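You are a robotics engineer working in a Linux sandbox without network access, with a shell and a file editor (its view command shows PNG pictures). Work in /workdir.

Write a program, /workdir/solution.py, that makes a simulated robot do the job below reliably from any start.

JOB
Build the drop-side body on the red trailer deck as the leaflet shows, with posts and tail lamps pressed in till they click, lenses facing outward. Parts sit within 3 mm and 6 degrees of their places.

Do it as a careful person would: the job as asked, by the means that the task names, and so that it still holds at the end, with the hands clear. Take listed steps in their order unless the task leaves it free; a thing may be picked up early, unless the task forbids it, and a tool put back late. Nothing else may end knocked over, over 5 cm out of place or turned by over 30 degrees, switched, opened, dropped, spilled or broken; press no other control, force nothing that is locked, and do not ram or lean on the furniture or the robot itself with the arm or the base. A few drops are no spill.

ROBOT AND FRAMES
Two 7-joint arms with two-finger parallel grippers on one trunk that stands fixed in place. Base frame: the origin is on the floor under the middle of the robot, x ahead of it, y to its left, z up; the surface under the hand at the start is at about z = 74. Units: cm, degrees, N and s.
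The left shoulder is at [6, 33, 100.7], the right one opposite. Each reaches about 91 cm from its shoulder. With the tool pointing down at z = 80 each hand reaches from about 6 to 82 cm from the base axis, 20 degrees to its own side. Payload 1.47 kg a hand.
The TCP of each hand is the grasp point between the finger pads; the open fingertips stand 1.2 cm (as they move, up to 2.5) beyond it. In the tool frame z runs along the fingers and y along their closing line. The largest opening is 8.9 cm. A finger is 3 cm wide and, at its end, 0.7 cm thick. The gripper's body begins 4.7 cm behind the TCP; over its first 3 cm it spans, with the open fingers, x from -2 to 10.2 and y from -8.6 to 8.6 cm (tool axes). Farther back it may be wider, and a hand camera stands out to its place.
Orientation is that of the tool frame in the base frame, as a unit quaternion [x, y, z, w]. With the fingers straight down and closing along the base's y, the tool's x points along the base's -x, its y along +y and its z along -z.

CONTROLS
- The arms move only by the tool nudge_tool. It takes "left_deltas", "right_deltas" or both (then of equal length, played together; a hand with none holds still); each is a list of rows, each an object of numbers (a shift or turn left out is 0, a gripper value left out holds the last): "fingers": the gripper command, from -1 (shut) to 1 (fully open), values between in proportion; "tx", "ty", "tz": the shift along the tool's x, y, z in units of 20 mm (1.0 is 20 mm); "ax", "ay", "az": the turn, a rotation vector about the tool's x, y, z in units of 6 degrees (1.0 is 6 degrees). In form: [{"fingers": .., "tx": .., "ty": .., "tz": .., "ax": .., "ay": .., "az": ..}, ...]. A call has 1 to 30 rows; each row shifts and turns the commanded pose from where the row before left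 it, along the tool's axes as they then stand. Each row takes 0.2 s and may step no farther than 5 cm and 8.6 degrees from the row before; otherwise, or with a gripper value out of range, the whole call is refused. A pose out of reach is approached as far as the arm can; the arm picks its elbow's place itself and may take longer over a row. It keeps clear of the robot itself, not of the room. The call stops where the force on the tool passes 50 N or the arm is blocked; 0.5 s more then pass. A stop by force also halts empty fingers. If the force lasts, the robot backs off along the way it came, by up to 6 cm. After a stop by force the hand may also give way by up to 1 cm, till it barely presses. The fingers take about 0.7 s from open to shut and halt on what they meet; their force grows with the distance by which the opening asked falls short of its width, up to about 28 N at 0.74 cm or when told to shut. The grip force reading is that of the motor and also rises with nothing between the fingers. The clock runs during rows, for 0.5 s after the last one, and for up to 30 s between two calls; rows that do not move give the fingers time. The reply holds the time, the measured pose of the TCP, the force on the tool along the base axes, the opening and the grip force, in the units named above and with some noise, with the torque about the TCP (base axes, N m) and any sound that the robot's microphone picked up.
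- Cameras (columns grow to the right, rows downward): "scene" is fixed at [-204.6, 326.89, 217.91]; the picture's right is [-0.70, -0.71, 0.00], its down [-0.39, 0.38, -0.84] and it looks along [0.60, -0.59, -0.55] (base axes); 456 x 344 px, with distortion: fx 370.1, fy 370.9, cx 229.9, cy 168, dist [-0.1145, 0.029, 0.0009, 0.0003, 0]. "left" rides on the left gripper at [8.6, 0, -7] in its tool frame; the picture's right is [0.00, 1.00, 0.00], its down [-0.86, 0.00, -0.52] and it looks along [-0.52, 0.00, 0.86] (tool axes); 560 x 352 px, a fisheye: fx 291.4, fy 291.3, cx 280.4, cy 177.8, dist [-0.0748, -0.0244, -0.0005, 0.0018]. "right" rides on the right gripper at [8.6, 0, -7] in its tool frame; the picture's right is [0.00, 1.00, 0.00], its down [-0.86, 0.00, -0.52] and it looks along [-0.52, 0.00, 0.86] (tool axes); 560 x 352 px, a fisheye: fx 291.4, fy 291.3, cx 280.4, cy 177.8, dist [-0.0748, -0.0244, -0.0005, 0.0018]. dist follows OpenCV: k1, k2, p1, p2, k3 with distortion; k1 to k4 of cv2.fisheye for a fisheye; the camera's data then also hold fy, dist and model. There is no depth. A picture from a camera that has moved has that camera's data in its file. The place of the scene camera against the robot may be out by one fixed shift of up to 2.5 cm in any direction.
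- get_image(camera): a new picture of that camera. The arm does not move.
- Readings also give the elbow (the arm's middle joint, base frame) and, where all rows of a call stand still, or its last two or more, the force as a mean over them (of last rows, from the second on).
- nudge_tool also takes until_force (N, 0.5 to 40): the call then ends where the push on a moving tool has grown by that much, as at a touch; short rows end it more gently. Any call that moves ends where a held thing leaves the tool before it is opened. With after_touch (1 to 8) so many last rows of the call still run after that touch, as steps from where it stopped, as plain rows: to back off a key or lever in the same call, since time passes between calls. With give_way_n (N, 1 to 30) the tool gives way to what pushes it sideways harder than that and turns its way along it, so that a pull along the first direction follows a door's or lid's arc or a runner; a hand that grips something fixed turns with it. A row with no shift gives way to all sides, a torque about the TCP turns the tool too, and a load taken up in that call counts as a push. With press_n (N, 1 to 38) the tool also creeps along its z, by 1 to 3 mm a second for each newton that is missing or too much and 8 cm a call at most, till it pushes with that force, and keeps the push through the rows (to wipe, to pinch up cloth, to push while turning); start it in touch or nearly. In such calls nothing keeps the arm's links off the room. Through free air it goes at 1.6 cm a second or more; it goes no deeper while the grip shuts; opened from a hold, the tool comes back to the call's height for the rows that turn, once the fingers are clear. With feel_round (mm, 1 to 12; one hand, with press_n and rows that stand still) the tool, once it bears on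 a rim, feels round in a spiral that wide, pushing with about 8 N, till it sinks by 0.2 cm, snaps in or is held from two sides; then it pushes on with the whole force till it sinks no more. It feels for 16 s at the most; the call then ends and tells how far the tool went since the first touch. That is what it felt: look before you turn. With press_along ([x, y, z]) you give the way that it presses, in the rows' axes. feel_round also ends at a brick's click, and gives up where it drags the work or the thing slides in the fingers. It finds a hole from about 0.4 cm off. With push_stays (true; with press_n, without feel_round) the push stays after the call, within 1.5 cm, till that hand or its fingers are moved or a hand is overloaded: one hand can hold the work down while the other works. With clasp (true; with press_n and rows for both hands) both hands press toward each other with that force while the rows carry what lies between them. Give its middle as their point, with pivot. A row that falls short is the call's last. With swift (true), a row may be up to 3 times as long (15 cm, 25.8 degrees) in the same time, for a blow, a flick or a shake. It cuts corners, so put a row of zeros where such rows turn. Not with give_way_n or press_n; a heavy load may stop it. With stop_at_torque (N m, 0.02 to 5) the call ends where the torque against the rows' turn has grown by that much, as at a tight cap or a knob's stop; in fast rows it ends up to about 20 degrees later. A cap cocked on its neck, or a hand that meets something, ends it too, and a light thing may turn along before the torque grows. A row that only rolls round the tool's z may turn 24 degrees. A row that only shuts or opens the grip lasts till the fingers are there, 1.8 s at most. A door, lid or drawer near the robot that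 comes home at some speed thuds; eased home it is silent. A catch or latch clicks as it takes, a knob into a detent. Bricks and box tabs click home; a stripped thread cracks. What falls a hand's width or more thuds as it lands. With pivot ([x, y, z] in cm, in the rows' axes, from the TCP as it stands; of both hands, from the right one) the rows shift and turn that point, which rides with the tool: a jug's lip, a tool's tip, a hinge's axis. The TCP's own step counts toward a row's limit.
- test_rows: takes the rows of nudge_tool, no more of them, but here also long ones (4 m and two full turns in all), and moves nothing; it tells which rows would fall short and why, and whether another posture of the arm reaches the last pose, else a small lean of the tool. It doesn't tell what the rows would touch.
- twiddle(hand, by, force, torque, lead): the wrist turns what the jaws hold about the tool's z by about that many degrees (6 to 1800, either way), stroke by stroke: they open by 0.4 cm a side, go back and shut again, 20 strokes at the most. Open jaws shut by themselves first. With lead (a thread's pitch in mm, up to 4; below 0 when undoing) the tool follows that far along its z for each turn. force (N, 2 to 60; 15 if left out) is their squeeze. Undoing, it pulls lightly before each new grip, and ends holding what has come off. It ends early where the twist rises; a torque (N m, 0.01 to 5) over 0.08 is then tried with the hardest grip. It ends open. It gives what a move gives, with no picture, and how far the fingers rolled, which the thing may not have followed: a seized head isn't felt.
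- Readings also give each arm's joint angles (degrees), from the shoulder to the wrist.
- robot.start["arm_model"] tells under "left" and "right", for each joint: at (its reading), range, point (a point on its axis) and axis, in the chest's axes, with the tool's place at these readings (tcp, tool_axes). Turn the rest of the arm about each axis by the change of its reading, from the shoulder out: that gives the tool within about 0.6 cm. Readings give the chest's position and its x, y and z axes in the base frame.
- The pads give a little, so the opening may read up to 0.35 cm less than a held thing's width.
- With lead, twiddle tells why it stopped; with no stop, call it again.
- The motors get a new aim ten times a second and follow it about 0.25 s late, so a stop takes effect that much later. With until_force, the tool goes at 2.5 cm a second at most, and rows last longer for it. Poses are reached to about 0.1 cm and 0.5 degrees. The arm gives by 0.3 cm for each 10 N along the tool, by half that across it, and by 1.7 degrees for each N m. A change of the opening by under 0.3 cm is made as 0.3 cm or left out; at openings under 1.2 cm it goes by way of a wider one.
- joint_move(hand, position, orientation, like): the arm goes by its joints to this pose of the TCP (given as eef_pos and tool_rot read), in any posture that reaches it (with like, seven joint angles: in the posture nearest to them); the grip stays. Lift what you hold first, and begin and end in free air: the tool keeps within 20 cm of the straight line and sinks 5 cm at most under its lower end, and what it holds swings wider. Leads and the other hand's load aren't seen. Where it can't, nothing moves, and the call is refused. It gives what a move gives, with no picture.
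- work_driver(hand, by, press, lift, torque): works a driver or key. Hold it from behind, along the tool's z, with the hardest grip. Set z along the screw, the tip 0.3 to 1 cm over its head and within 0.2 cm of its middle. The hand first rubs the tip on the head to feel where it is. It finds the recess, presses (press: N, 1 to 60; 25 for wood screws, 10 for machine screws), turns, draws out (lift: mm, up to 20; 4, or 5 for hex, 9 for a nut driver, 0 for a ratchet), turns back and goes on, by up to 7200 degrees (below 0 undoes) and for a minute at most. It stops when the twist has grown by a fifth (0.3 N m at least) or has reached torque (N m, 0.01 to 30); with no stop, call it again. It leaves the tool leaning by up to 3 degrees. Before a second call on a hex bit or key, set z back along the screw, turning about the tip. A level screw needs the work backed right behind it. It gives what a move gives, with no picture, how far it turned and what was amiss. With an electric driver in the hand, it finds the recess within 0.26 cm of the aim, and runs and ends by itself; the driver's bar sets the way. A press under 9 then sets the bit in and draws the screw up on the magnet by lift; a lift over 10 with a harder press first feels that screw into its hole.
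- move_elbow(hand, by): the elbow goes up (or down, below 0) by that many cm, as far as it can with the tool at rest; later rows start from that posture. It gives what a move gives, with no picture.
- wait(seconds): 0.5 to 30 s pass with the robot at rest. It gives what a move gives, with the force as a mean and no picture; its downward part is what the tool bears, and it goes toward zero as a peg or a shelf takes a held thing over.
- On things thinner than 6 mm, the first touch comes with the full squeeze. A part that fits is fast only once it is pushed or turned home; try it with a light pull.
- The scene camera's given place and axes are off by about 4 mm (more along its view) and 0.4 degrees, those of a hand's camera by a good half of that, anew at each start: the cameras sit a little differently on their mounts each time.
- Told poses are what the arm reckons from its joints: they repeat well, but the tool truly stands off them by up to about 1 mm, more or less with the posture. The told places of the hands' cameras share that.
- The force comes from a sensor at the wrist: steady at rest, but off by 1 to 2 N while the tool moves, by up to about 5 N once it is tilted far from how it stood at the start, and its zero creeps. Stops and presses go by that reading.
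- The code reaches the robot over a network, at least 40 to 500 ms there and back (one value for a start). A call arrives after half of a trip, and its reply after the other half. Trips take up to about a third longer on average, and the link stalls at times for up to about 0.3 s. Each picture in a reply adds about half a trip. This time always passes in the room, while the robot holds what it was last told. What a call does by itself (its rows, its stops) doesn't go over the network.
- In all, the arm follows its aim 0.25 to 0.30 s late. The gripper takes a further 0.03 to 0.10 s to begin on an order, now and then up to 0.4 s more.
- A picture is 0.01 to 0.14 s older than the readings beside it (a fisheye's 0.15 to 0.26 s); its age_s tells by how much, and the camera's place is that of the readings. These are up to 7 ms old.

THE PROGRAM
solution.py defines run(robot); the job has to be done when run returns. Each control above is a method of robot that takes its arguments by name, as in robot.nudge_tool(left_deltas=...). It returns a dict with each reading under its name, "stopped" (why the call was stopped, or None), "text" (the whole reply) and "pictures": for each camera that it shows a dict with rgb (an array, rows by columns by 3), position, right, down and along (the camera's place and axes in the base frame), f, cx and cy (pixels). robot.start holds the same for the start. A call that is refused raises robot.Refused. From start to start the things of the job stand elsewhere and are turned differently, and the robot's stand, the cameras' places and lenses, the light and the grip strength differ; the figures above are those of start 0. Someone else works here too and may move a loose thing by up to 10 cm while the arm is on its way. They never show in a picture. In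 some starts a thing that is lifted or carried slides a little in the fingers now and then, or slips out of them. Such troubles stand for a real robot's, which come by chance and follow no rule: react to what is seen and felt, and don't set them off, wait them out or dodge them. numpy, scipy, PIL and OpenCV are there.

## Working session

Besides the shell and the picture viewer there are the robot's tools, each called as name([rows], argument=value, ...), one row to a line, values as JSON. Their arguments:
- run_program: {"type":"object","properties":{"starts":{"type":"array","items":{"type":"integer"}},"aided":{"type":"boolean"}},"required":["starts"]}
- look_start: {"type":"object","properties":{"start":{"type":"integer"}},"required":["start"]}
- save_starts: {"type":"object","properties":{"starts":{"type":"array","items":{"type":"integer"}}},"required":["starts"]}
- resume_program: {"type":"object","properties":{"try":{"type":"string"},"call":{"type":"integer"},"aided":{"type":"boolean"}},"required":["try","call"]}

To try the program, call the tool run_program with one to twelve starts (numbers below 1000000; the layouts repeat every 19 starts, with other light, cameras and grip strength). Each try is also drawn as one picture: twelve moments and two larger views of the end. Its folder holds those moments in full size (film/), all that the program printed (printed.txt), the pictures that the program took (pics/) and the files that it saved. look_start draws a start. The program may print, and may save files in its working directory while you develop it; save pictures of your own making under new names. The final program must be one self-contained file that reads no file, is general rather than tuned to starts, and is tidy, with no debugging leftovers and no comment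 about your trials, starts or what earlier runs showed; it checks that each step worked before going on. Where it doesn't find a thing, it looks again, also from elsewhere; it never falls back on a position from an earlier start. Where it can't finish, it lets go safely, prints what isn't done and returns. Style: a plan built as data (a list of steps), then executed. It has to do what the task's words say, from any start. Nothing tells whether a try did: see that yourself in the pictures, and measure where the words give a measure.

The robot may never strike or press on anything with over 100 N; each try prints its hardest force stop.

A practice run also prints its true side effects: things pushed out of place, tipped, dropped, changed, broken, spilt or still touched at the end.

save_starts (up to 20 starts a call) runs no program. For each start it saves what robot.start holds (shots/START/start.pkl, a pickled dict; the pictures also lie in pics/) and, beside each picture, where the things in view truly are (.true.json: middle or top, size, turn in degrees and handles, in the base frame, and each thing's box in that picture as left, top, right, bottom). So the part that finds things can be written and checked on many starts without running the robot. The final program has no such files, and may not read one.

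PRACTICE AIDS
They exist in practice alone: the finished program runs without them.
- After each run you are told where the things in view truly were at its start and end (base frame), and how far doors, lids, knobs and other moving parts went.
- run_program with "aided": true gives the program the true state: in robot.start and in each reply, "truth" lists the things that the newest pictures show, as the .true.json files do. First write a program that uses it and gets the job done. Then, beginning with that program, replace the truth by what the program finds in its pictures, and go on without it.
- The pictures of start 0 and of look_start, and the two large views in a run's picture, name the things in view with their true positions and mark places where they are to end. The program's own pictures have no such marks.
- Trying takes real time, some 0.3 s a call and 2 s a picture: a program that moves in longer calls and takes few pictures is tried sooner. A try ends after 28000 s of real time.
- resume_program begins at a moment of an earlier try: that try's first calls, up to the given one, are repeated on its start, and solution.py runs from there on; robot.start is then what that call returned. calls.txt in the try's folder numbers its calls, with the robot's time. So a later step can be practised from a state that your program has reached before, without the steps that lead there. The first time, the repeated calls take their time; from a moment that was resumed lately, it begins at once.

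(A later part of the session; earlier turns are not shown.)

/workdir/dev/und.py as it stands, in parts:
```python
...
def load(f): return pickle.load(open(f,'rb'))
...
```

```bash
cd /workdir && cat dev/x2.py; ls runs; ls runs/010*; ls start0 start0/pics; cat shots/3/pics/000_right.true.json 2>/dev/null | head -c 3000; ls shots/3 shots/3/pics
```

```text
def best_goal(a,TD,Ss,H):
    return min(Ss,key=lambda S:a.kinematics.solve(TD@S@inverse(H))[1][0]+angle_between(TD@S@inverse(H),a.tool)*0.01)
def grab(a,name,shape,T,G,ex,op,h=8):
    a.set_fingers(8.9)
    log(a.swing(moved(T@G,(0,0,h+4))))
    a.slide(moved(T@G,(0,0,h)),pace=2); state(a,'hover')
    v=snap(a,'hov'+name); T=fit(name,shape,T,(.4,.4,.03,.5,.5,3),[v],ex)
    a.slide(moved(T@G,(0,0,4)),opening=op)
    a.slide(T@G,pace=1.0,until_force=8); state(a,'at')
    a.set_fingers(0); state(a,'closed')
    H0=inverse(a.tool)@T
    v=snap(a,'grip'+name); T2=fit(name+' at grip',shape,T,(.2,.2,.1,.5,.5,3),[v],ex)
    H=inverse(a.tool)@T2
    a.slide(moved(a.aim,(0,0,3)),pace=1); state(a,'lift')
    a.slide(moved(a.aim,(0,0,9)))
    v=snap(a,'held'+name); H2=inverse(v.tool)@fit('held',shape,v.tool@H,(.15,.15,.1,1,1,1),[v],ex)
    log('H',six_of(H0@G),six_of(H@G),six_of(H2@G)); return H2
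def above(a,name,shape,TD,S,H,h,ex,D):
    tgt=TD@S@inverse(H)
    log(a.swing(moved(tgt,(0,0,h+10)))); a.slide(moved(tgt,(0,0,h)),pace=2.5); state(a,'above')
    v=snap(a,'above'+name)
    fit('held',shape,v.tool@H,(.2,.2,.2,2,2,2),[v],[D.solids.at(TD)]+ex)
    return fit('deck',D,TD,(.3,.3,.15,.15,.15,.5),[v],[shape.solids.at(v.tool@H)]+ex,pivot=S)
def run(robot):
    A,TD=setup(robot); R=A['right']; L=A['left']; P=post_shape(); D=deck_shape()
    TD=TD@shift(-16,8)@shift(.32,.19)@turn(z=-.6)@shift(16,-8)
    B=shift(74.7,-34.75,76)@turn(z=-119)
    posts=[B@shift(i*4.8,j*4.8) for i in range(3) for j in range(2)]
    blk=Solids.of([block(BROWN,7.2,4.5,(-2,0))]).at(B@shift(4.8,2.4))
    # press the third post home with shut fingers
    T=TD@shift(-16,8); g=pose(T[:3,3]+(0,0,5.2),R.tool[:3,:3])
    R.slide(moved(g,(0,0,4)),opening=3.2); R.slide(g,pace=1,until_force=8); R.set_fingers(0); state(R,'regrip')
    R.slide(moved(R.aim,(0,0,-2.5)),pace=.15,until_force=27); state(R,'press',g)
    R.set_fingers(3.2); state(R,'open',g); R.slide(moved(R.aim,(0,0,14)))
    ex=[blk]+[P.solids.at(posts[j]) for j in(1,3)]
    H=grab(R,'p5',P,posts[5],turn(z=180)@shift(0,0,5.2)@DOWN,ex,3.2)
    S=best_goal(R,TD,[shift(0,8)@turn(z=y) for y in(0,90,180,270)],H)
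    on=[P.solids.at(TD@shift(*h)) for h in((-16,-8),(0,-8),(-16,8))]
    TL=above(R,'p5',P,TD,S,H,3.5,on,D); tgt=TL@S@inverse(H)
    for d,kw in (((.2,0,0),dict(press_n=6,give_way_n=1,still=10)),((0,.2,0),dict(press_n=10,give_way_n=1,still=10)),((-.15,-.15,0),dict(give_way_n=1)),((0,-.2,0),dict(press_n=12,still=10)),((-.35,0.1,0),dict(press_n=8,feel_round=4,still=4))):
        t=moved(tgt,d)
        R.slide(moved(t,(0,0,2.0))); state(R,'pre',tgt); R.slide(moved(t,(0,0,0.5)),pace=0.15,until_force=3); state(R,'try %s'%(d,),tgt)
        if 'press_n' in kw: R.slide(**kw)
        else: R.slide(moved(R.aim,(0,0,-.8)),pace=.08,**kw)
        state(R,str(kw),tgt)
        R.slide(moved(R.aim,(0,0,2)),pace=.7)
    R.slide(moved(tgt,(0,0,2.0))); R.slide(moved(tgt,(0,0,-2)),pace=.15,until_force=27); state(R,'until',tgt)
    R.set_fingers(3.2); state(R,'open',tgt); R.slide(moved(R.aim,(0,0,14)))
    on.append(P.solids.at(TD@shift(0,8)))
    # panel, left arm
    R.swing(shift(34,-38,108)@tooldown(90))
    PA=panel_shape(GREY); pans=[shift(59.8+3.3*i,20.6-.08*i,74.8)@turn(z=-91) for i in range(6)]
    ex=[PA.solids.at(t) for t in pans[1:]]+[comb_shape().solids.at(shift(68.05,20.4,74)@turn(z=-91))]
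    H=grab(L,'pan0',PA,pans[0],shift(0,0,5.2)@DOWN,ex,2.2)
    S=best_goal(L,TD,[shift(-8,8)@turn(z=y) for y in(0,180)],H)
    TL=above(L,'pan0',PA,TD,S,H,7,on,D); tgt=TL@S@inverse(H)
    for d in ((0,0,0),(.15,0,0),(-.15,0,0),(0,.15,0),(0,-.15,0),(.3,0,0),(0,.3,0),(0,-.3,0)):
        t=moved(tgt,TL[:3,:3]@d)
        L.slide(moved(t,(0,0,6.0))); L.slide(moved(t,(0,0,3.5)),pace=0.25,until_force=3); state(L,'try %s'%(d,),tgt)
        L.slide(moved(L.aim,(0,0,6-(L.aim[2,3]-tgt[2,3]))),pace=1)
    L.slide(moved(tgt,(0,0,6.0))); L.slide(moved(tgt,(0,0,-1)),pace=.4,until_force=6); state(L,'until',tgt)
    snap(L,'inpan0')
    if L.tool[2,3]-tgt[2,3]<1: L.set_fingers(2.2); L.slide(moved(L.aim,(0,0,8)));L.set_fingers(8.9); snap(L,'donepan0')
    L.slide(moved(L.aim,(0,0,10))); L.swing(shift(34,38,108)@tooldown(-90))
    # bow
    BW=bow_shape(); bows=[shift(x,y,75)@turn(z=-68.2) for x,y in((48.58,-45.25),(52.29,-43.8),(55.98,-42.36))]
    ex=[BW.solids.at(t) for t in bows[1:]]+[Solids.of([block(BROWN,9.5,6.2,(-1,0))]).at(bows[1])]
    H=grab(R,'bow0',BW,bows[0],shift(0,0,8.3)@DOWN,ex,2.8)
    S=best_goal(R,TD,[shift(-16,0,5.3)@turn(z=y) for y in(90,270)],H)
    TL=above(R,'bow0',BW,TD,S,H,2.5,on,D); tgt=TL@S@inverse(H)
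    for d in ((0,0,0),(.15,0,0),(-.15,0,0),(0,.15,0),(0,-.15,0),(.3,0,0),(0,.3,0),(0,-.3,0)):
        t=moved(tgt,TL[:3,:3]@d)
        R.slide(moved(t,(0,0,1.6))); R.slide(moved(t,(0,0,-.5)),pace=0.2,until_force=3); state(R,'try %s'%(d,),tgt)
        R.slide(moved(R.aim,(0,0,1.6-(R.aim[2,3]-tgt[2,3]))),pace=1)
    R.slide(moved(tgt,(0,0,1.6))); R.slide(moved(tgt,(0,0,-1)),pace=.2,until_force=6); state(R,'until',tgt)
    snap(R,'inbow0')
    if R.tool[2,3]-tgt[2,3]<.5: R.set_fingers(2.8); R.slide(moved(R.aim,(0,0,6)));R.set_fingers(8.9); snap(R,'donebow0')
002_start3
003_start3
004_start3
005_start3
006_start3
007_start3
008_start3
009_start3
010_start3
011_start0
011_start1
011_start2
011_start3
011_start4
011_start5
011_start6
011_start7
011_start8
011_start9
012_start10
012_start11
012_start12
012_start13
012_start14
012_start15
012_start16
012_start17
012_start18
calls.txt
film
film.png
log.txt
pics
printed.txt
solution.py
v_abovebow0.pkl
v_abovep5.pkl
v_abovepan0.pkl
v_donebow0.pkl
v_donepan0.pkl
v_gripbow0.pkl
v_gripp5.pkl
v_grippan0.pkl
v_heldbow0.pkl
v_heldp5.pkl
v_heldpan0.pkl
v_hovbow0.pkl
v_hovp5.pkl
v_hovpan0.pkl
v_inbow0.pkl
v_inpan0.pkl
start0:
pics

start0/pics:
000_left.json
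000_left.png
000_right.json
000_right.png
000_scene.json
000_scene.png
{"time_s": 0.0, "things": [{"name": "trailer deck", "centre": [44.8, -4.8, 76.3], "size": [43.4, 18.2, 4.6], "yaw": 88.0, "tilt": 0, "foot_top_z": [74.0, 78.6], "box": [176, 26, 514, 177]}, {"name": "side panel", "centre": [59.8, 20.6, 77.1], "size": [15.1, 0.6, 4.6], "yaw": -91.0, "tilt": 0, "foot_top_z": [74.8, 79.4], "box": [445, 188, 508, 211]}, {"name": "side panel", "centre": [63.1, 20.5, 77.1], "size": [15.1, 0.6, 4.6], "yaw": -91.0, "tilt": 0, "foot_top_z": [74.8, 79.4], "box": [440, 201, 503, 226]}, {"name": "side panel", "centre": [66.4, 20.4, 77.1], "size": [15.1, 0.6, 4.6], "yaw": -91.0, "tilt": 0, "foot_top_z": [74.8, 79.4], "box": [433, 213, 497, 241]}, {"name": "side panel", "centre": [69.7, 20.4, 77.1], "size": [15.1, 0.6, 4.6], "yaw": -91.0, "tilt": 0, "foot_top_z": [74.8, 79.4], "box": [427, 225, 491, 254]}, {"name": "striped tailgate", "centre": [73.0, 20.3, 77.1], "size": [15.1, 0.6, 4.6], "yaw": -91.0, "tilt": 0, "foot_top_z": [74.8, 79.4], "box": [422, 236, 485, 266]}, {"name": "headboard", "centre": [76.3, 20.2, 78.2], "size": [15.1, 0.6, 6.8], "yaw": -91.0, "tilt": 0, "foot_top_z": [74.8, 81.6], "box": [431, 254, 478, 283]}, {"name": "roof bow", "centre": [48.6, -45.3, 79.0], "size": [17.4, 1.4, 8.0], "yaw": -69.0, "tilt": 0, "foot_top_z": [75.0, 83.0], "box": [54, 105, 130, 167]}, {"name": "roof bow", "centre": [52.3, -43.8, 79.0], "size": [17.4, 1.4, 8.0], "yaw": -69.0, "tilt": 0, "foot_top_z": [75.0, 83.0], "box": [65, 128, 141, 188]}, {"name": "roof bow", "centre": [56.0, -42.3, 79.0], "size": [17.4, 1.4, 8.0], "yaw": -69.0, "tilt": 0, "foot_top_z": [75.0, 83.0], "box": [77, 151, 155, 212]}, {"name": "ridge pole", "centre": [74.5, -10.6, 77.4], "size": [35.6, 1.2, 1.2], "yaw":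 -94.0, "tilt": 11, "foot_top_z": [76.7, 78.1], "box": [206, 257, 383, 273]}, {"name": "model toolbox", "centre": [53.8, 32.2, 75.5], "size": [2.9, 5.7, 3.1], "yaw": -103.0, "tilt": 0, "foot_top_z": [74.0, 77.1], "box": [506, 149, 529, 183]}, {"name": "model fire extinguisher", "centre": [67.1, 37.3, 76.1], "size": [1.4, 1.4, 4.3], "yaw": -157.0, "tilt": 0, "foot_top_z": [74.0, 78.3], "box": [504, 210, 517, 228]}, {"name": "body post", "centre": [74.6, -34.6, 78.5], "size": [1.6, 1.6, 7.6], "yaw": -119.0, "tilt": 0, "foot_top_z": [74.7, 82.3], "box": [172, 256, 185, 280]}, {"name": "body post", "centre": [78.8, -37.0, 78.5], "size": [1.6, 1.6, 7.6], "yaw": -119.0, "tilt": 0, "foot_top_z": [74.7, 82.3]}, {"name": "body post", "centre": [72.2, -38.9, 78.5], "size": [1.6, 1.6, 7.6], "yaw": -119.0, "tilt": 0, "foot_top_z": [74.7, 82.3]}]}shots/3:
pics
start.pkl

shots/3/pics:
000_left.json
000_left.png
000_left.true.json
000_right.json
000_right.png
000_right.true.json
000_scene.json
000_scene.png
000_scene.true.json
```

View /workdir/runs/010_start3/film.png

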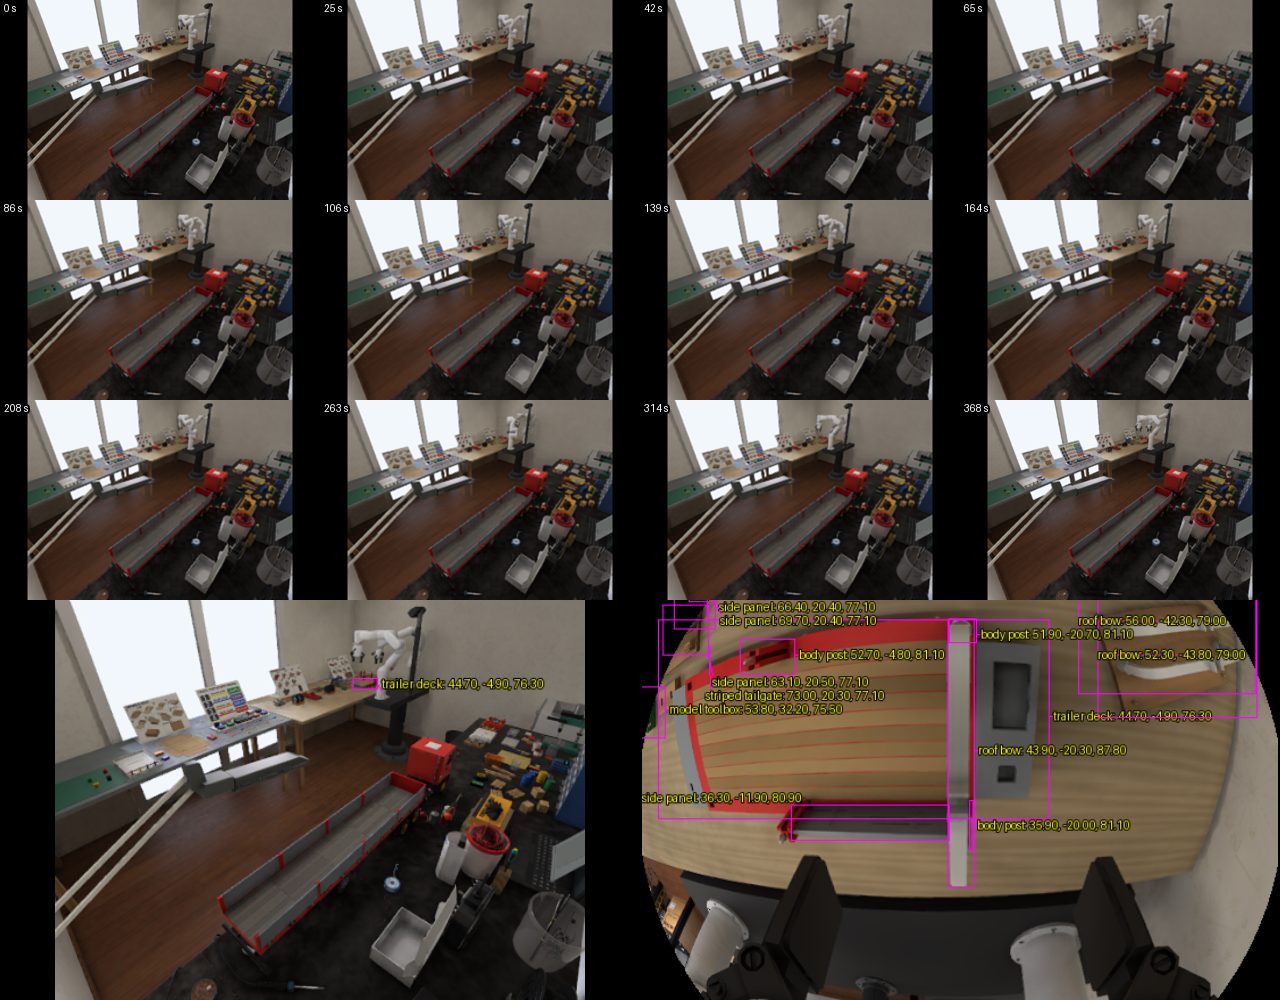

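```bash
cd /workdir && cat runs/010_start3/log.txt | cut -c1-220 | head -90; cat dev/und.py; python - <<'E'
import json
seen=set()
for s in range(19):
    for c in ('left','right','scene'):
        for t in json.load(open(f'/workdir/shots/{s}/pics/000_{c}.true.json'))['things']:
            k=(t['name'],tuple(t['size']))
            if k not in seen: seen.add(k); print(s,{a:b for a,b in t.items() if a!='box'})
E
```

```text
regrip r t164.4 [ 36.05 -19.63  83.77] err [-0.    0.   -0.03] [-0.15  0.33 -0.08] F [-0.3  0.  -0.1] Tq [ 0.01 -0.04  0.01] w1.60 g28  
press r t166.5 [ 36.   -19.63  83.65] err [-0.05  0.   -0.15] [-0.4   0.25 -0.08] F [-4.  -1.9  3. ] Tq [-0.03 -0.15  0.  ] w1.60 g28 row 7 (right hand): UF {'heard': 'snap'}
open r t167.6 [ 36.06 -19.54  83.65] err [ 0.01  0.09 -0.15] [-0.4   0.25 -0.08] F [-0.2  0.2 -0.3] Tq [-0.02 -0.01  0.01] w3.20 g0  
True
hover r t175.8 [ 74.23 -45.45  89.22] err [-0.01  0.02  0.02] [0.04 0.16 0.18] F [0.2 0.2 0.2] Tq [-0.03  0.02  0.01] w8.88 g0  
fit p5 [-0.04 -0.14 -0.    0.08  0.1  -0.36] 0.85 54 [0.05 0.03 0.03 0.36 0.44 1.51]
at r t179.6 [ 74.14 -45.4   81.14] err [ 0.01 -0.03 -0.06] [0.01 0.02 0.03] F [0.  0.4 0. ] Tq [-0.05  0.    0.  ] w3.16 g0  
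closed r t180.7 [ 74.15 -45.4   81.16] err [ 0.02 -0.03 -0.04] [0.01 0.02 0.03] F [ 0.   0.4 -0.4] Tq [-0.05 -0.01  0.01] w1.60 g28  
fit p5 at grip [-0.01  0.03 -0.03  0.04  0.03  0.03] 0.68 61 [0.09 0.03 0.07 0.28 0.47 1.7 ]
lift r t182.3 [ 74.06 -45.41  84.18] err [-0.07 -0.04 -0.02] [0.01 0.02 0.03] F [-0.1  0.1 -0.6] Tq [-0.01 -0.01  0.01] w1.60 g28  
fit held [-0.06  0.05 -0.01 -0.04  0.07  0.08] 0.60 60 [0.09 0.03 0.07 0.34 0.79 0.92]
H [-0.02  0.03 -0.04  0.02 -0.    0.03] [-0.02  0.   -0.01  0.06 -0.03 -0.  ] [-0.07 -0.05  0.    0.02 -0.11 -0.08]
True
above r t188.0 [36.79 -3.74 87.32] err [ 0.01 -0.02  0.02] [ 0.18 -0.1   0.11] F [-0.1  0.5 -0.5] Tq [-0.06 -0.02  0.  ] w1.60 g28  
fit held [-0.14 -0.01 -0.08 -0.38  0.36  0.24] 0.66 60 [0.07 0.03 0.09 0.41 0.71 1.29]
fit deck [ 0.34 -0.12  0.01 -0.06  0.1   0.02] 0.97 369 [0.03 0.01 0.03 0.11 0.06 0.06]
pre r t189.3 [36.82 -4.08 85.86] err [ 0.17 -0.02  2.04] [ 0.08 -0.16  0.09] F [-0.1  0.5 -0.5] Tq [-0.07 -0.02  0.01] w1.60 g28  
try (0.2, 0, 0) r t191.5 [36.84 -4.07 84.97] err [ 0.19 -0.01  1.15] [ 0.   -0.08  0.09] F [-0.1  0.1 -0.4] Tq [ 0.   -0.02  0.01] w1.60 g28 row 8 (right hand): UF 
{'press_n': 6, 'give_way_n': 1, 'still': 10} r t194.2 [36.76 -4.07 84.89] err [ 0.11 -0.01  1.07] [-0.24  0.01  0.17] F [-0.9 -0.5  5.8] Tq [-0.02  0.01  0.01] w1.60 g28  
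pre r t196.4 [36.47 -3.99 85.53] err [-0.18  0.07  1.71] [-0.08  0.    0.09] F [ 0.  -0.1 -0.4] Tq [ 0.04 -0.01  0.01] w1.60 g28  
try (0, 0.2, 0) r t198.4 [36.61 -3.94 84.92] err [-0.04  0.12  1.1 ] [-0.16 -0.08  0.09] F [0.3 0.4 0.5] Tq [-0.03 -0.05  0.01] w1.60 g28 row 6 (right hand): UF 
{'press_n': 10, 'give_way_n': 1, 'still': 10} r t201.1 [36.7  -3.97 84.9 ] err [0.05 0.09 1.08] [0.18 0.4  0.09] F [1.  0.7 7.7] Tq [ 0.01 -0.12  0.  ] w1.60 g28  
pre r t203.5 [36.22 -4.31 85.29] err [-0.43 -0.25  1.47] [-0.55  0.5   0.09] F [ 0.1  0.2 -0.4] Tq [-0.01  0.02  0.01] w1.60 g27  
try (-0.15, -0.15, 0) r t205.0 [36.3  -4.34 85.06] err [-0.35 -0.28  1.24] [-0.55  0.5   0.09] F [-0.1  0.3  0. ] Tq [-0.03 -0.02  0.01] w1.60 g28 row 4 (right hand): UF 
{'give_way_n': 1} r t207.7 [36.33 -4.31 85.06] err [-0.32 -0.25  1.24] [-0.63  0.42  0.09] F [-1.3 -1.6 13.9] Tq [-0.07  0.06  0.01] w1.60 g28  
pre r t210.0 [36.45 -4.53 85.09] err [-0.2  -0.47  1.27] [-0.14  0.73 -0.07] F [ 0.   0.3 -0.2] Tq [-0.02 -0.01  0.01] w1.60 g28  
try (0, -0.2, 0) r t211.1 [36.43 -4.54 85.09] err [-0.22 -0.48  1.27] [-0.14  0.73  0.09] F [-0.4  0.3 -0.4] Tq [-0.03 -0.05  0.01] w1.60 g28 row 2 (right hand): UF 
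{'press_n': 12, 'still': 10} r t213.8 [36.56 -4.43 85.08] err [-0.09 -0.37  1.26] [-0.07  0.49  0.09] F [-1.9 -1.4 10.6] Tq [-0.12  0.    0.  ] w1.60 g28  
pre r t216.1 [36.13 -4.02 85.19] err [-0.52  0.04  1.37] [-0.24  0.01 -0.4 ] F [ 0.4  0.  -1. ] Tq [0.01 0.07 0.02] w1.60 g28  
try (-0.35, 0.1, 0) r t217.5 [36.21 -4.   85.06] err [-0.44  0.06  1.24] [-0.08  0.   -0.4 ] F [-0.4 -0.4  0.8] Tq [0.01 0.01 0.01] w1.60 g28 row 4 (right hand): UF 
{'press_n': 8, 'feel_round': 4, 'still': 4} r t224.1 [36.64 -3.98 83.87] err [-0.01  0.08  0.05] [-0.17 -0.4  -0.07] F [-0.1 -0.3  0.9] Tq [0.   0.01 0.01] w1.60 g28 row 4 (right hand): it sank and bears again, or is hel
until r t231.6 [36.7  -4.01 83.74] err [ 0.05  0.05 -0.08] [ 0.16 -0.08  0.09] F [-0.3 -0.4  0.6] Tq [0.02 0.01 0.02] w1.60 g28 row 23 (right hand): UF {'heard': 'snap'}
open r t232.7 [36.7  -4.01 83.74] err [ 0.05  0.05 -0.08] [ 0.16 -0.08  0.09] F [ 0.   0.1 -0.3] Tq [0.01 0.   0.01] w3.20 g0  
True
hover l t244.1 [59.81 20.56 88.06] err [ 0.01 -0.04  0.06] [ 0.08  0.08 -0.13] F [0.4 0.  0.4] Tq [0.01 0.06 0.  ] w8.88 g0  
fit pan0 [-0.05  0.02 -0.   -0.    0.02 -0.16] 0.97 90 [0.06 0.04 0.03 0.5  0.49 0.12]
at l t248.4 [59.83 20.64 80.06] err [ 0.01 -0.01  0.06] [0.07 0.08 0.03] F [0.2 0.1 0.1] Tq [-0.01  0.04  0.  ] w2.16 g0  
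closed l t249.5 [59.81 20.64 80.05] err [-0.01 -0.01  0.05] [0.07 0.08 0.03] F [0.  0.  0.1] Tq [ 0.02  0.05 -0.01] w0.56 g26  
fit pan0 at grip [ 0.08 -0.02  0.04  0.1   0.16  0.03] 0.87 81 [0.04 0.03 0.08 0.4  0.43 0.11]
lift l t251.1 [59.75 20.63 82.96] err [-0.07 -0.02 -0.04] [0.07 0.24 0.03] F [-0.1 -0.1 -0.2] Tq [0.02 0.01 0.  ] w0.56 g27  
fit held [ 0.11  0.07 -0.02  0.5   0.05  0.09] 0.80 86 [0.03 0.04 0.08 0.46 0.51 0.1 ]
H [ 0.01  0.01  0.05 -0.08 -0.06  0.03] [-0.09 -0.02  0.01 -0.18  0.1   0.  ] [-0.2   0.01  0.03 -0.68  0.15 -0.08]
True
above l t257.5 [ 36.46 -11.41  90.85] err [0.02 0.03 0.02] [ 0.13 -0.04  0.11] F [ 0.  -0.2 -0.2] Tq [0.04 0.02 0.  ] w0.56 g27  
fit held [ 0.03  0.    0.02  0.   -0.33 -0.02] 0.74 68 [0.07 0.05 0.14 0.6  0.9  0.13]
fit deck [ 0.43  0.02  0.04 -0.02  0.02  0.09] 0.90 328 [0.05 0.01 0.04 0.13 0.11 0.1 ]
try (0, 0, 0) l t261.5 [ 36.41 -11.9   87.39] err [-0.03 -0.03  3.52] [ 0.1  -0.06  0.03] F [-0.2 -0.8 -0.3] Tq [0.   0.01 0.  ] w0.56 g27  
try (0.15, 0, 0) l t265.0 [ 36.44 -11.77  89.63] err [0.   0.1  5.76] [0.02 0.03 0.03] F [-0.2 -1.1 -0.5] Tq [0.01 0.01 0.01] w0.56 g27 row 3 (left hand): UF 
try (-0.15, 0, 0) l t269.5 [ 36.42 -11.99  87.38] err [-0.02 -0.12  3.51] [ 0.1  -0.06  0.03] F [-0.3 -0.3 -0.3] Tq [ 0.06 -0.03  0.01] w0.56 g26  
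try (0, 0.15, 0) l t274.0 [ 36.31 -11.88  88.63] err [-0.13 -0.01  4.76] [-0.22 -0.21 -0.13] F [ 1.5 -2.4 -1.2] Tq [-0.17 -0.11 -0.05] w0.56 g27 row 8 (left hand): UF 
try (0, -0.15, 0) l t278.7 [ 36.48 -11.95  87.33] err [ 0.04 -0.08  3.46] [ 0.1  -0.06  0.03] F [-0.4 -0.8 -0.1] Tq [ 0.   -0.06  0.01] w0.56 g27  
try (0.3, 0, 0) l t282.2 [ 36.34 -11.64  89.83] err [-0.1   0.23  5.96] [ 0.02 -0.13  0.03] F [ 0.  -2.2  0.4] Tq [-0.01  0.01  0.  ] w0.56 g27 row 3 (left hand): UF 
try (0, 0.3, 0) l t285.8 [ 36.06 -11.9   89.02] err [-0.38 -0.03  5.15] [ 0.1  -0.06  0.03] F [-0.2 -0.1  0.4] Tq [ 0.1  -0.02  0.01] w0.56 g27 row 5 (left hand): UF 
try (0, -0.3, 0) l t290.4 [ 36.54 -11.91  87.37] err [ 0.1  -0.04  3.5 ] [0.02 0.03 0.03] F [-2.2 -2.2  0.9] Tq [0.04 0.05 0.03] w0.56 g27  
until l t296.9 [ 36.34 -11.92  83.82] err [-0.1  -0.05 -0.05] [ 0.02 -0.13  0.03] F [ 2.2 -2.7 -0.1] Tq [ 0.01 -0.09  0.  ] w0.56 g27 row 18 (left hand): UF 
True
hover r t312.2 [ 48.61 -45.26  91.35] err [ 0.03 -0.01  0.05] [-0.03  0.16 -0.2 ] F [ 0.1  0.2 -0.1] Tq [-0.02  0.01  0.  ] w8.88 g0  
fit bow0 [ 0.12 -0.1   0.    0.02 -0.07 -0.44] 1.00 98 [0.04 0.04 0.03 0.37 0.48 0.12]
at r t316.4 [ 48.52 -45.35  83.26] err [-0.    0.04 -0.04] [ 0.06  0.05 -0.01] F [-0.1  0.3 -0.3] Tq [-0.03 -0.01  0.01] w2.84 g0  
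closed r t317.7 [ 48.52 -45.35  83.28] err [-0.    0.04 -0.02] [-0.1   0.02 -0.01] F [-0.2  0.2  0. ] Tq [-0.02  0.    0.  ] w1.00 g28  
fit bow0 at grip [ 0.04 -0.05 -0.01  0.35 -0.37 -0.15] 0.94 120 [0.03 0.04 0.04 0.27 0.33 0.13]
lift r t319.4 [ 48.49 -45.36  86.34] err [-0.03  0.03  0.04] [-0.01 -0.05 -0.01] F [-0.2  0.3 -0.2] Tq [-0.03 -0.03  0.  ] w1.00 g27  
fit held [-0.04  0.07  0.04  0.17 -0.65  0.07] 0.87 102 [0.03 0.05 0.04 0.34 0.38 0.15]
H [-0.04 -0.01 -0.02 -0.06  0.09 -0.01] [-0.03 -0.12 -0.01 -0.41 -0.28  0.14] [ 0.1  -0.07 -0.05 -0.58 -0.93  0.07]
True
above r t326.3 [ 43.9  -20.12  94.63] err [-0.04 -0.03 -0.02] [ 0.02  0.14 -0.04] F [-0.5 -0.1 -0.5] Tq [ 0.01 -0.05  0.  ] w1.00 g28  
fit held [-0.03 -0.   -0.01 -0.09  0.5   0.13] 0.76 113 [0.04 0.04 0.05 0.37 0.71 0.12]
fit deck [ 0.3   0.41 -0.03 -0.19  0.1   0.  ] 0.91 498 [0.02 0.01 0.03 0.07 0.12 0.05]
try (0, 0, 0) r t330.3 [ 43.65 -20.48  92.26] err [0.05 0.02 0.14] [0.17 0.02 0.08] F [0.4 0.2 0.4] Tq [ 0.06  0.01 -0.01] w1.00 g28 row 10 (right hand): UF 
try (0.15, 0, 0) r t335.0 [ 43.68 -20.36  92.22] err [0.08 0.14 0.1 ] [0.06 0.02 0.07] F [ 0.3 -0.1  0.8] Tq [0.   0.07 0.  ] w1.00 g28 row 10 (right hand): UF 
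try (-0.15, 0, 0) r t339.2 [ 43.67 -20.52  92.7 ] err [ 0.07 -0.02  0.58] [ 0.17 -0.1  -0.04] F [ 0.2  0.8 -0.6] Tq [ 0.12 -0.06  0.01] w1.00 g28 row 8 (right hand): UF 
try (0, 0.15, 0) r t343.2 [ 43.58 -20.46  93.01] err [-0.02  0.04  0.89] [ 0.06 -0.09 -0.04] F [ 0.7 -0.1 -0.5] Tq [ 0.   -0.12  0.01] w1.00 g28 row 6 (right hand): UF 
try (0, -0.15, 0) r t347.7 [ 43.78 -20.45  92.25] err [0.18 0.05 0.13] [ 0.06  0.02 -0.04] F [-0.2 -0.2  0.4] Tq [0.02 0.04 0.01] w1.00 g28 row 10 (right hand): UF 
try (0.3, 0, 0) r t351.4 [ 43.67 -20.08  93.32] err [0.07 0.42 1.2 ] [ 0.06  0.02 -0.04] F [-0.1  0.   0.2] Tq [0.   0.05 0.02] w1.00 g28 row 5 (right hand): UF 
try (0, 0.3, 0) r t355.0 [ 43.46 -20.41  93.2 ] err [-0.14  0.09  1.08] [ 0.06  0.02 -0.04] F [ 0.5 -0.7  0.4] Tq [0.04 0.   0.03] w1.00 g28 row 5 (right hand): UF 
try (0, -0.3, 0) r t358.6 [ 43.92 -20.45  93.02] err [0.32 0.05 0.9 ] [ 0.06  0.25 -0.04] F [-0.8 -0.4 -0.2] Tq [0.04 0.15 0.03] w1.00 g27 row 6 (right hand): UF 
until r t363.5 [ 43.84 -20.38  92.12] err [0.24 0.12 0.  ] [ 0.07  0.36 -0.04] F [-0.1  0.2 -0.2] Tq [-0.01 -0.06  0.01] w1.00 g28 row 12 (right hand): UF 
import cv2,numpy as np,pickle
def proj(pic,P):
    P=np.asarray(P,float); d=P-pic['position']
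    x=d@pic['right'];y=d@pic['down'];z=d@pic['along']
    r=np.hypot(x,y)+1e-12; th=np.arctan2(r,z); k=pic['dist']
    td=th*(1+k[0]*th**2+k[1]*th**4+k[2]*th**6+k[3]*th**8)
    return np.stack([pic['cx']+pic['f']*td*x/r,pic['cy']+pic['fy']*td*y/r],-1)
def rays(pic,uv):
    uv=np.asarray(uv,float); a=(uv[...,0]-pic['cx'])/pic['f']; b=(uv[...,1]-pic['cy'])/pic['fy']
    td=np.hypot(a,b)+1e-12; th=td.copy(); k=pic['dist']
    for _ in range(12):
        th=th-(th*(1+k[0]*th**2+k[1]*th**4+k[2]*th**6+k[3]*th**8)-td)/(1+3*k[0]*th**2+5*k[1]*th**4+7*k[2]*th**6+9*k[3]*th**8)
    s=np.sin(th)/td
    return (a*s)[...,None]*pic['right']+(b*s)[...,None]*pic['down']+np.cos(th)[...,None]*pic['along']
def plane(pic,o,u,v,ur,vr,ppc):
    a=np.arange(ur[0],ur[1],1/ppc); b=np.arange(vr[0],vr[1],1/ppc)
    P=np.asarray(o,float)+a[None,:,None]*np.asarray(u,float)+b[:,None,None]*np.asarray(v,float)
    m=proj(pic,P).astype(np.float32)
    return cv2.remap(pic['rgb'],m[...,0],m[...,1],cv2.INTER_CUBIC)
def load(f): return pickle.load(open(f,'rb'))
def save(f,rgb): cv2.imwrite(f,np.ascontiguousarray(rgb[...,::-1]))
def sheet(run,N,out,cols=2,s=1.7,box=None,gain=1.0):
    ims=[]
    for n in N:
        try: im=load(f'{run}/snap_{n}.pkl')['pic']['rgb']
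        except FileNotFoundError: continue
        if box: im=im[box[1]:box[3],box[0]:box[2]]
        im=np.clip(im[::-1,::-1]*gain,0,255).astype(np.uint8)
        im=cv2.resize(im,None,fx=s,fy=s,interpolation=cv2.INTER_CUBIC)
        cv2.putText(im,n,(5,18),0,0.6,(255,255,0),1); ims.append(im)
    while len(ims)%cols: ims.append(ims[0]*0)
    save(out,np.vstack([np.hstack(ims[i:i+cols]) for i in range(0,len(ims),cols)]))
def grid(im,ur,vr,ppc,step=1):
    im=im.copy()
    for a in np.arange(np.ceil(ur[0]),ur[1],step):
        x=int(round((a-ur[0])*ppc)); cv2.line(im,(x,0),(x,8),(255,255,0),1); cv2.putText(im,'%g'%a,(x+1,20),0,0.38,(255,255,0),1)
        for b in np.arange(np.ceil(vr[0]),vr[1],step):
            y=int(round((b-vr[0])*ppc)); im[y:y+2,x:x+2]=(0,255,255)
    for b in np.arange(np.ceil(vr[0]),vr[1],step):
        y=int(round((b-vr[0])*ppc)); cv2.line(im,(0,y),(8,y),(255,255,0),1); cv2.putText(im,'%g'%b,(9,y+4),0,0.38,(255,255,0),1)
    return im
def axes(yaw):
    a=np.radians(yaw); return np.array([np.cos(a),np.sin(a),0]),np.array([-np.sin(a),np.cos(a),0])
0 {'name': 'trailer deck', 'centre': [62.3, -5.4, 76.3], 'size': [43.4, 18.2, 4.6], 'yaw': -91.0, 'tilt': 0, 'foot_top_z': [74.0, 78.6]}
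0 {'name': 'side panel', 'centre': [65.9, 35.2, 77.1], 'size': [15.1, 0.6, 4.6], 'yaw': -117.0, 'tilt': 0, 'foot_top_z': [74.8, 79.4]}
0 {'name': 'striped tailgate', 'centre': [77.6, 29.1, 77.1], 'size': [15.1, 0.6, 4.6], 'yaw': -117.0, 'tilt': 0, 'foot_top_z': [74.8, 79.4]}
0 {'name': 'headboard', 'centre': [80.5, 27.6, 78.2], 'size': [15.1, 0.6, 6.8], 'yaw': -117.0, 'tilt': 0, 'foot_top_z': [74.8, 81.6]}
0 {'name': 'roof bow', 'centre': [43.6, -37.4, 79.0], 'size': [17.4, 1.4, 8.0], 'yaw': -127.0, 'tilt': 0, 'foot_top_z': [75.0, 83.0]}
0 {'name': 'ridge pole', 'centre': [75.6, -11.0, 77.4], 'size': [35.6, 1.2, 1.2], 'yaw': -88.0, 'tilt': 11, 'foot_top_z': [76.7, 78.1]}
0 {'name': 'model toolbox', 'centre': [48.6, 38.8, 75.5], 'size': [2.9, 5.7, 3.1], 'yaw': -99.0, 'tilt': 0, 'foot_top_z': [74.0, 77.1]}
0 {'name': 'model fire extinguisher', 'centre': [35.7, 36.0, 76.1], 'size': [1.4, 1.4, 4.3], 'yaw': -87.0, 'tilt': 0, 'foot_top_z': [74.0, 78.3]}
0 {'name': 'body post', 'centre': [69.2, -39.7, 78.5], 'size': [1.6, 1.6, 7.6], 'yaw': -98.0, 'tilt': 0, 'foot_top_z': [74.7, 82.3]}
```

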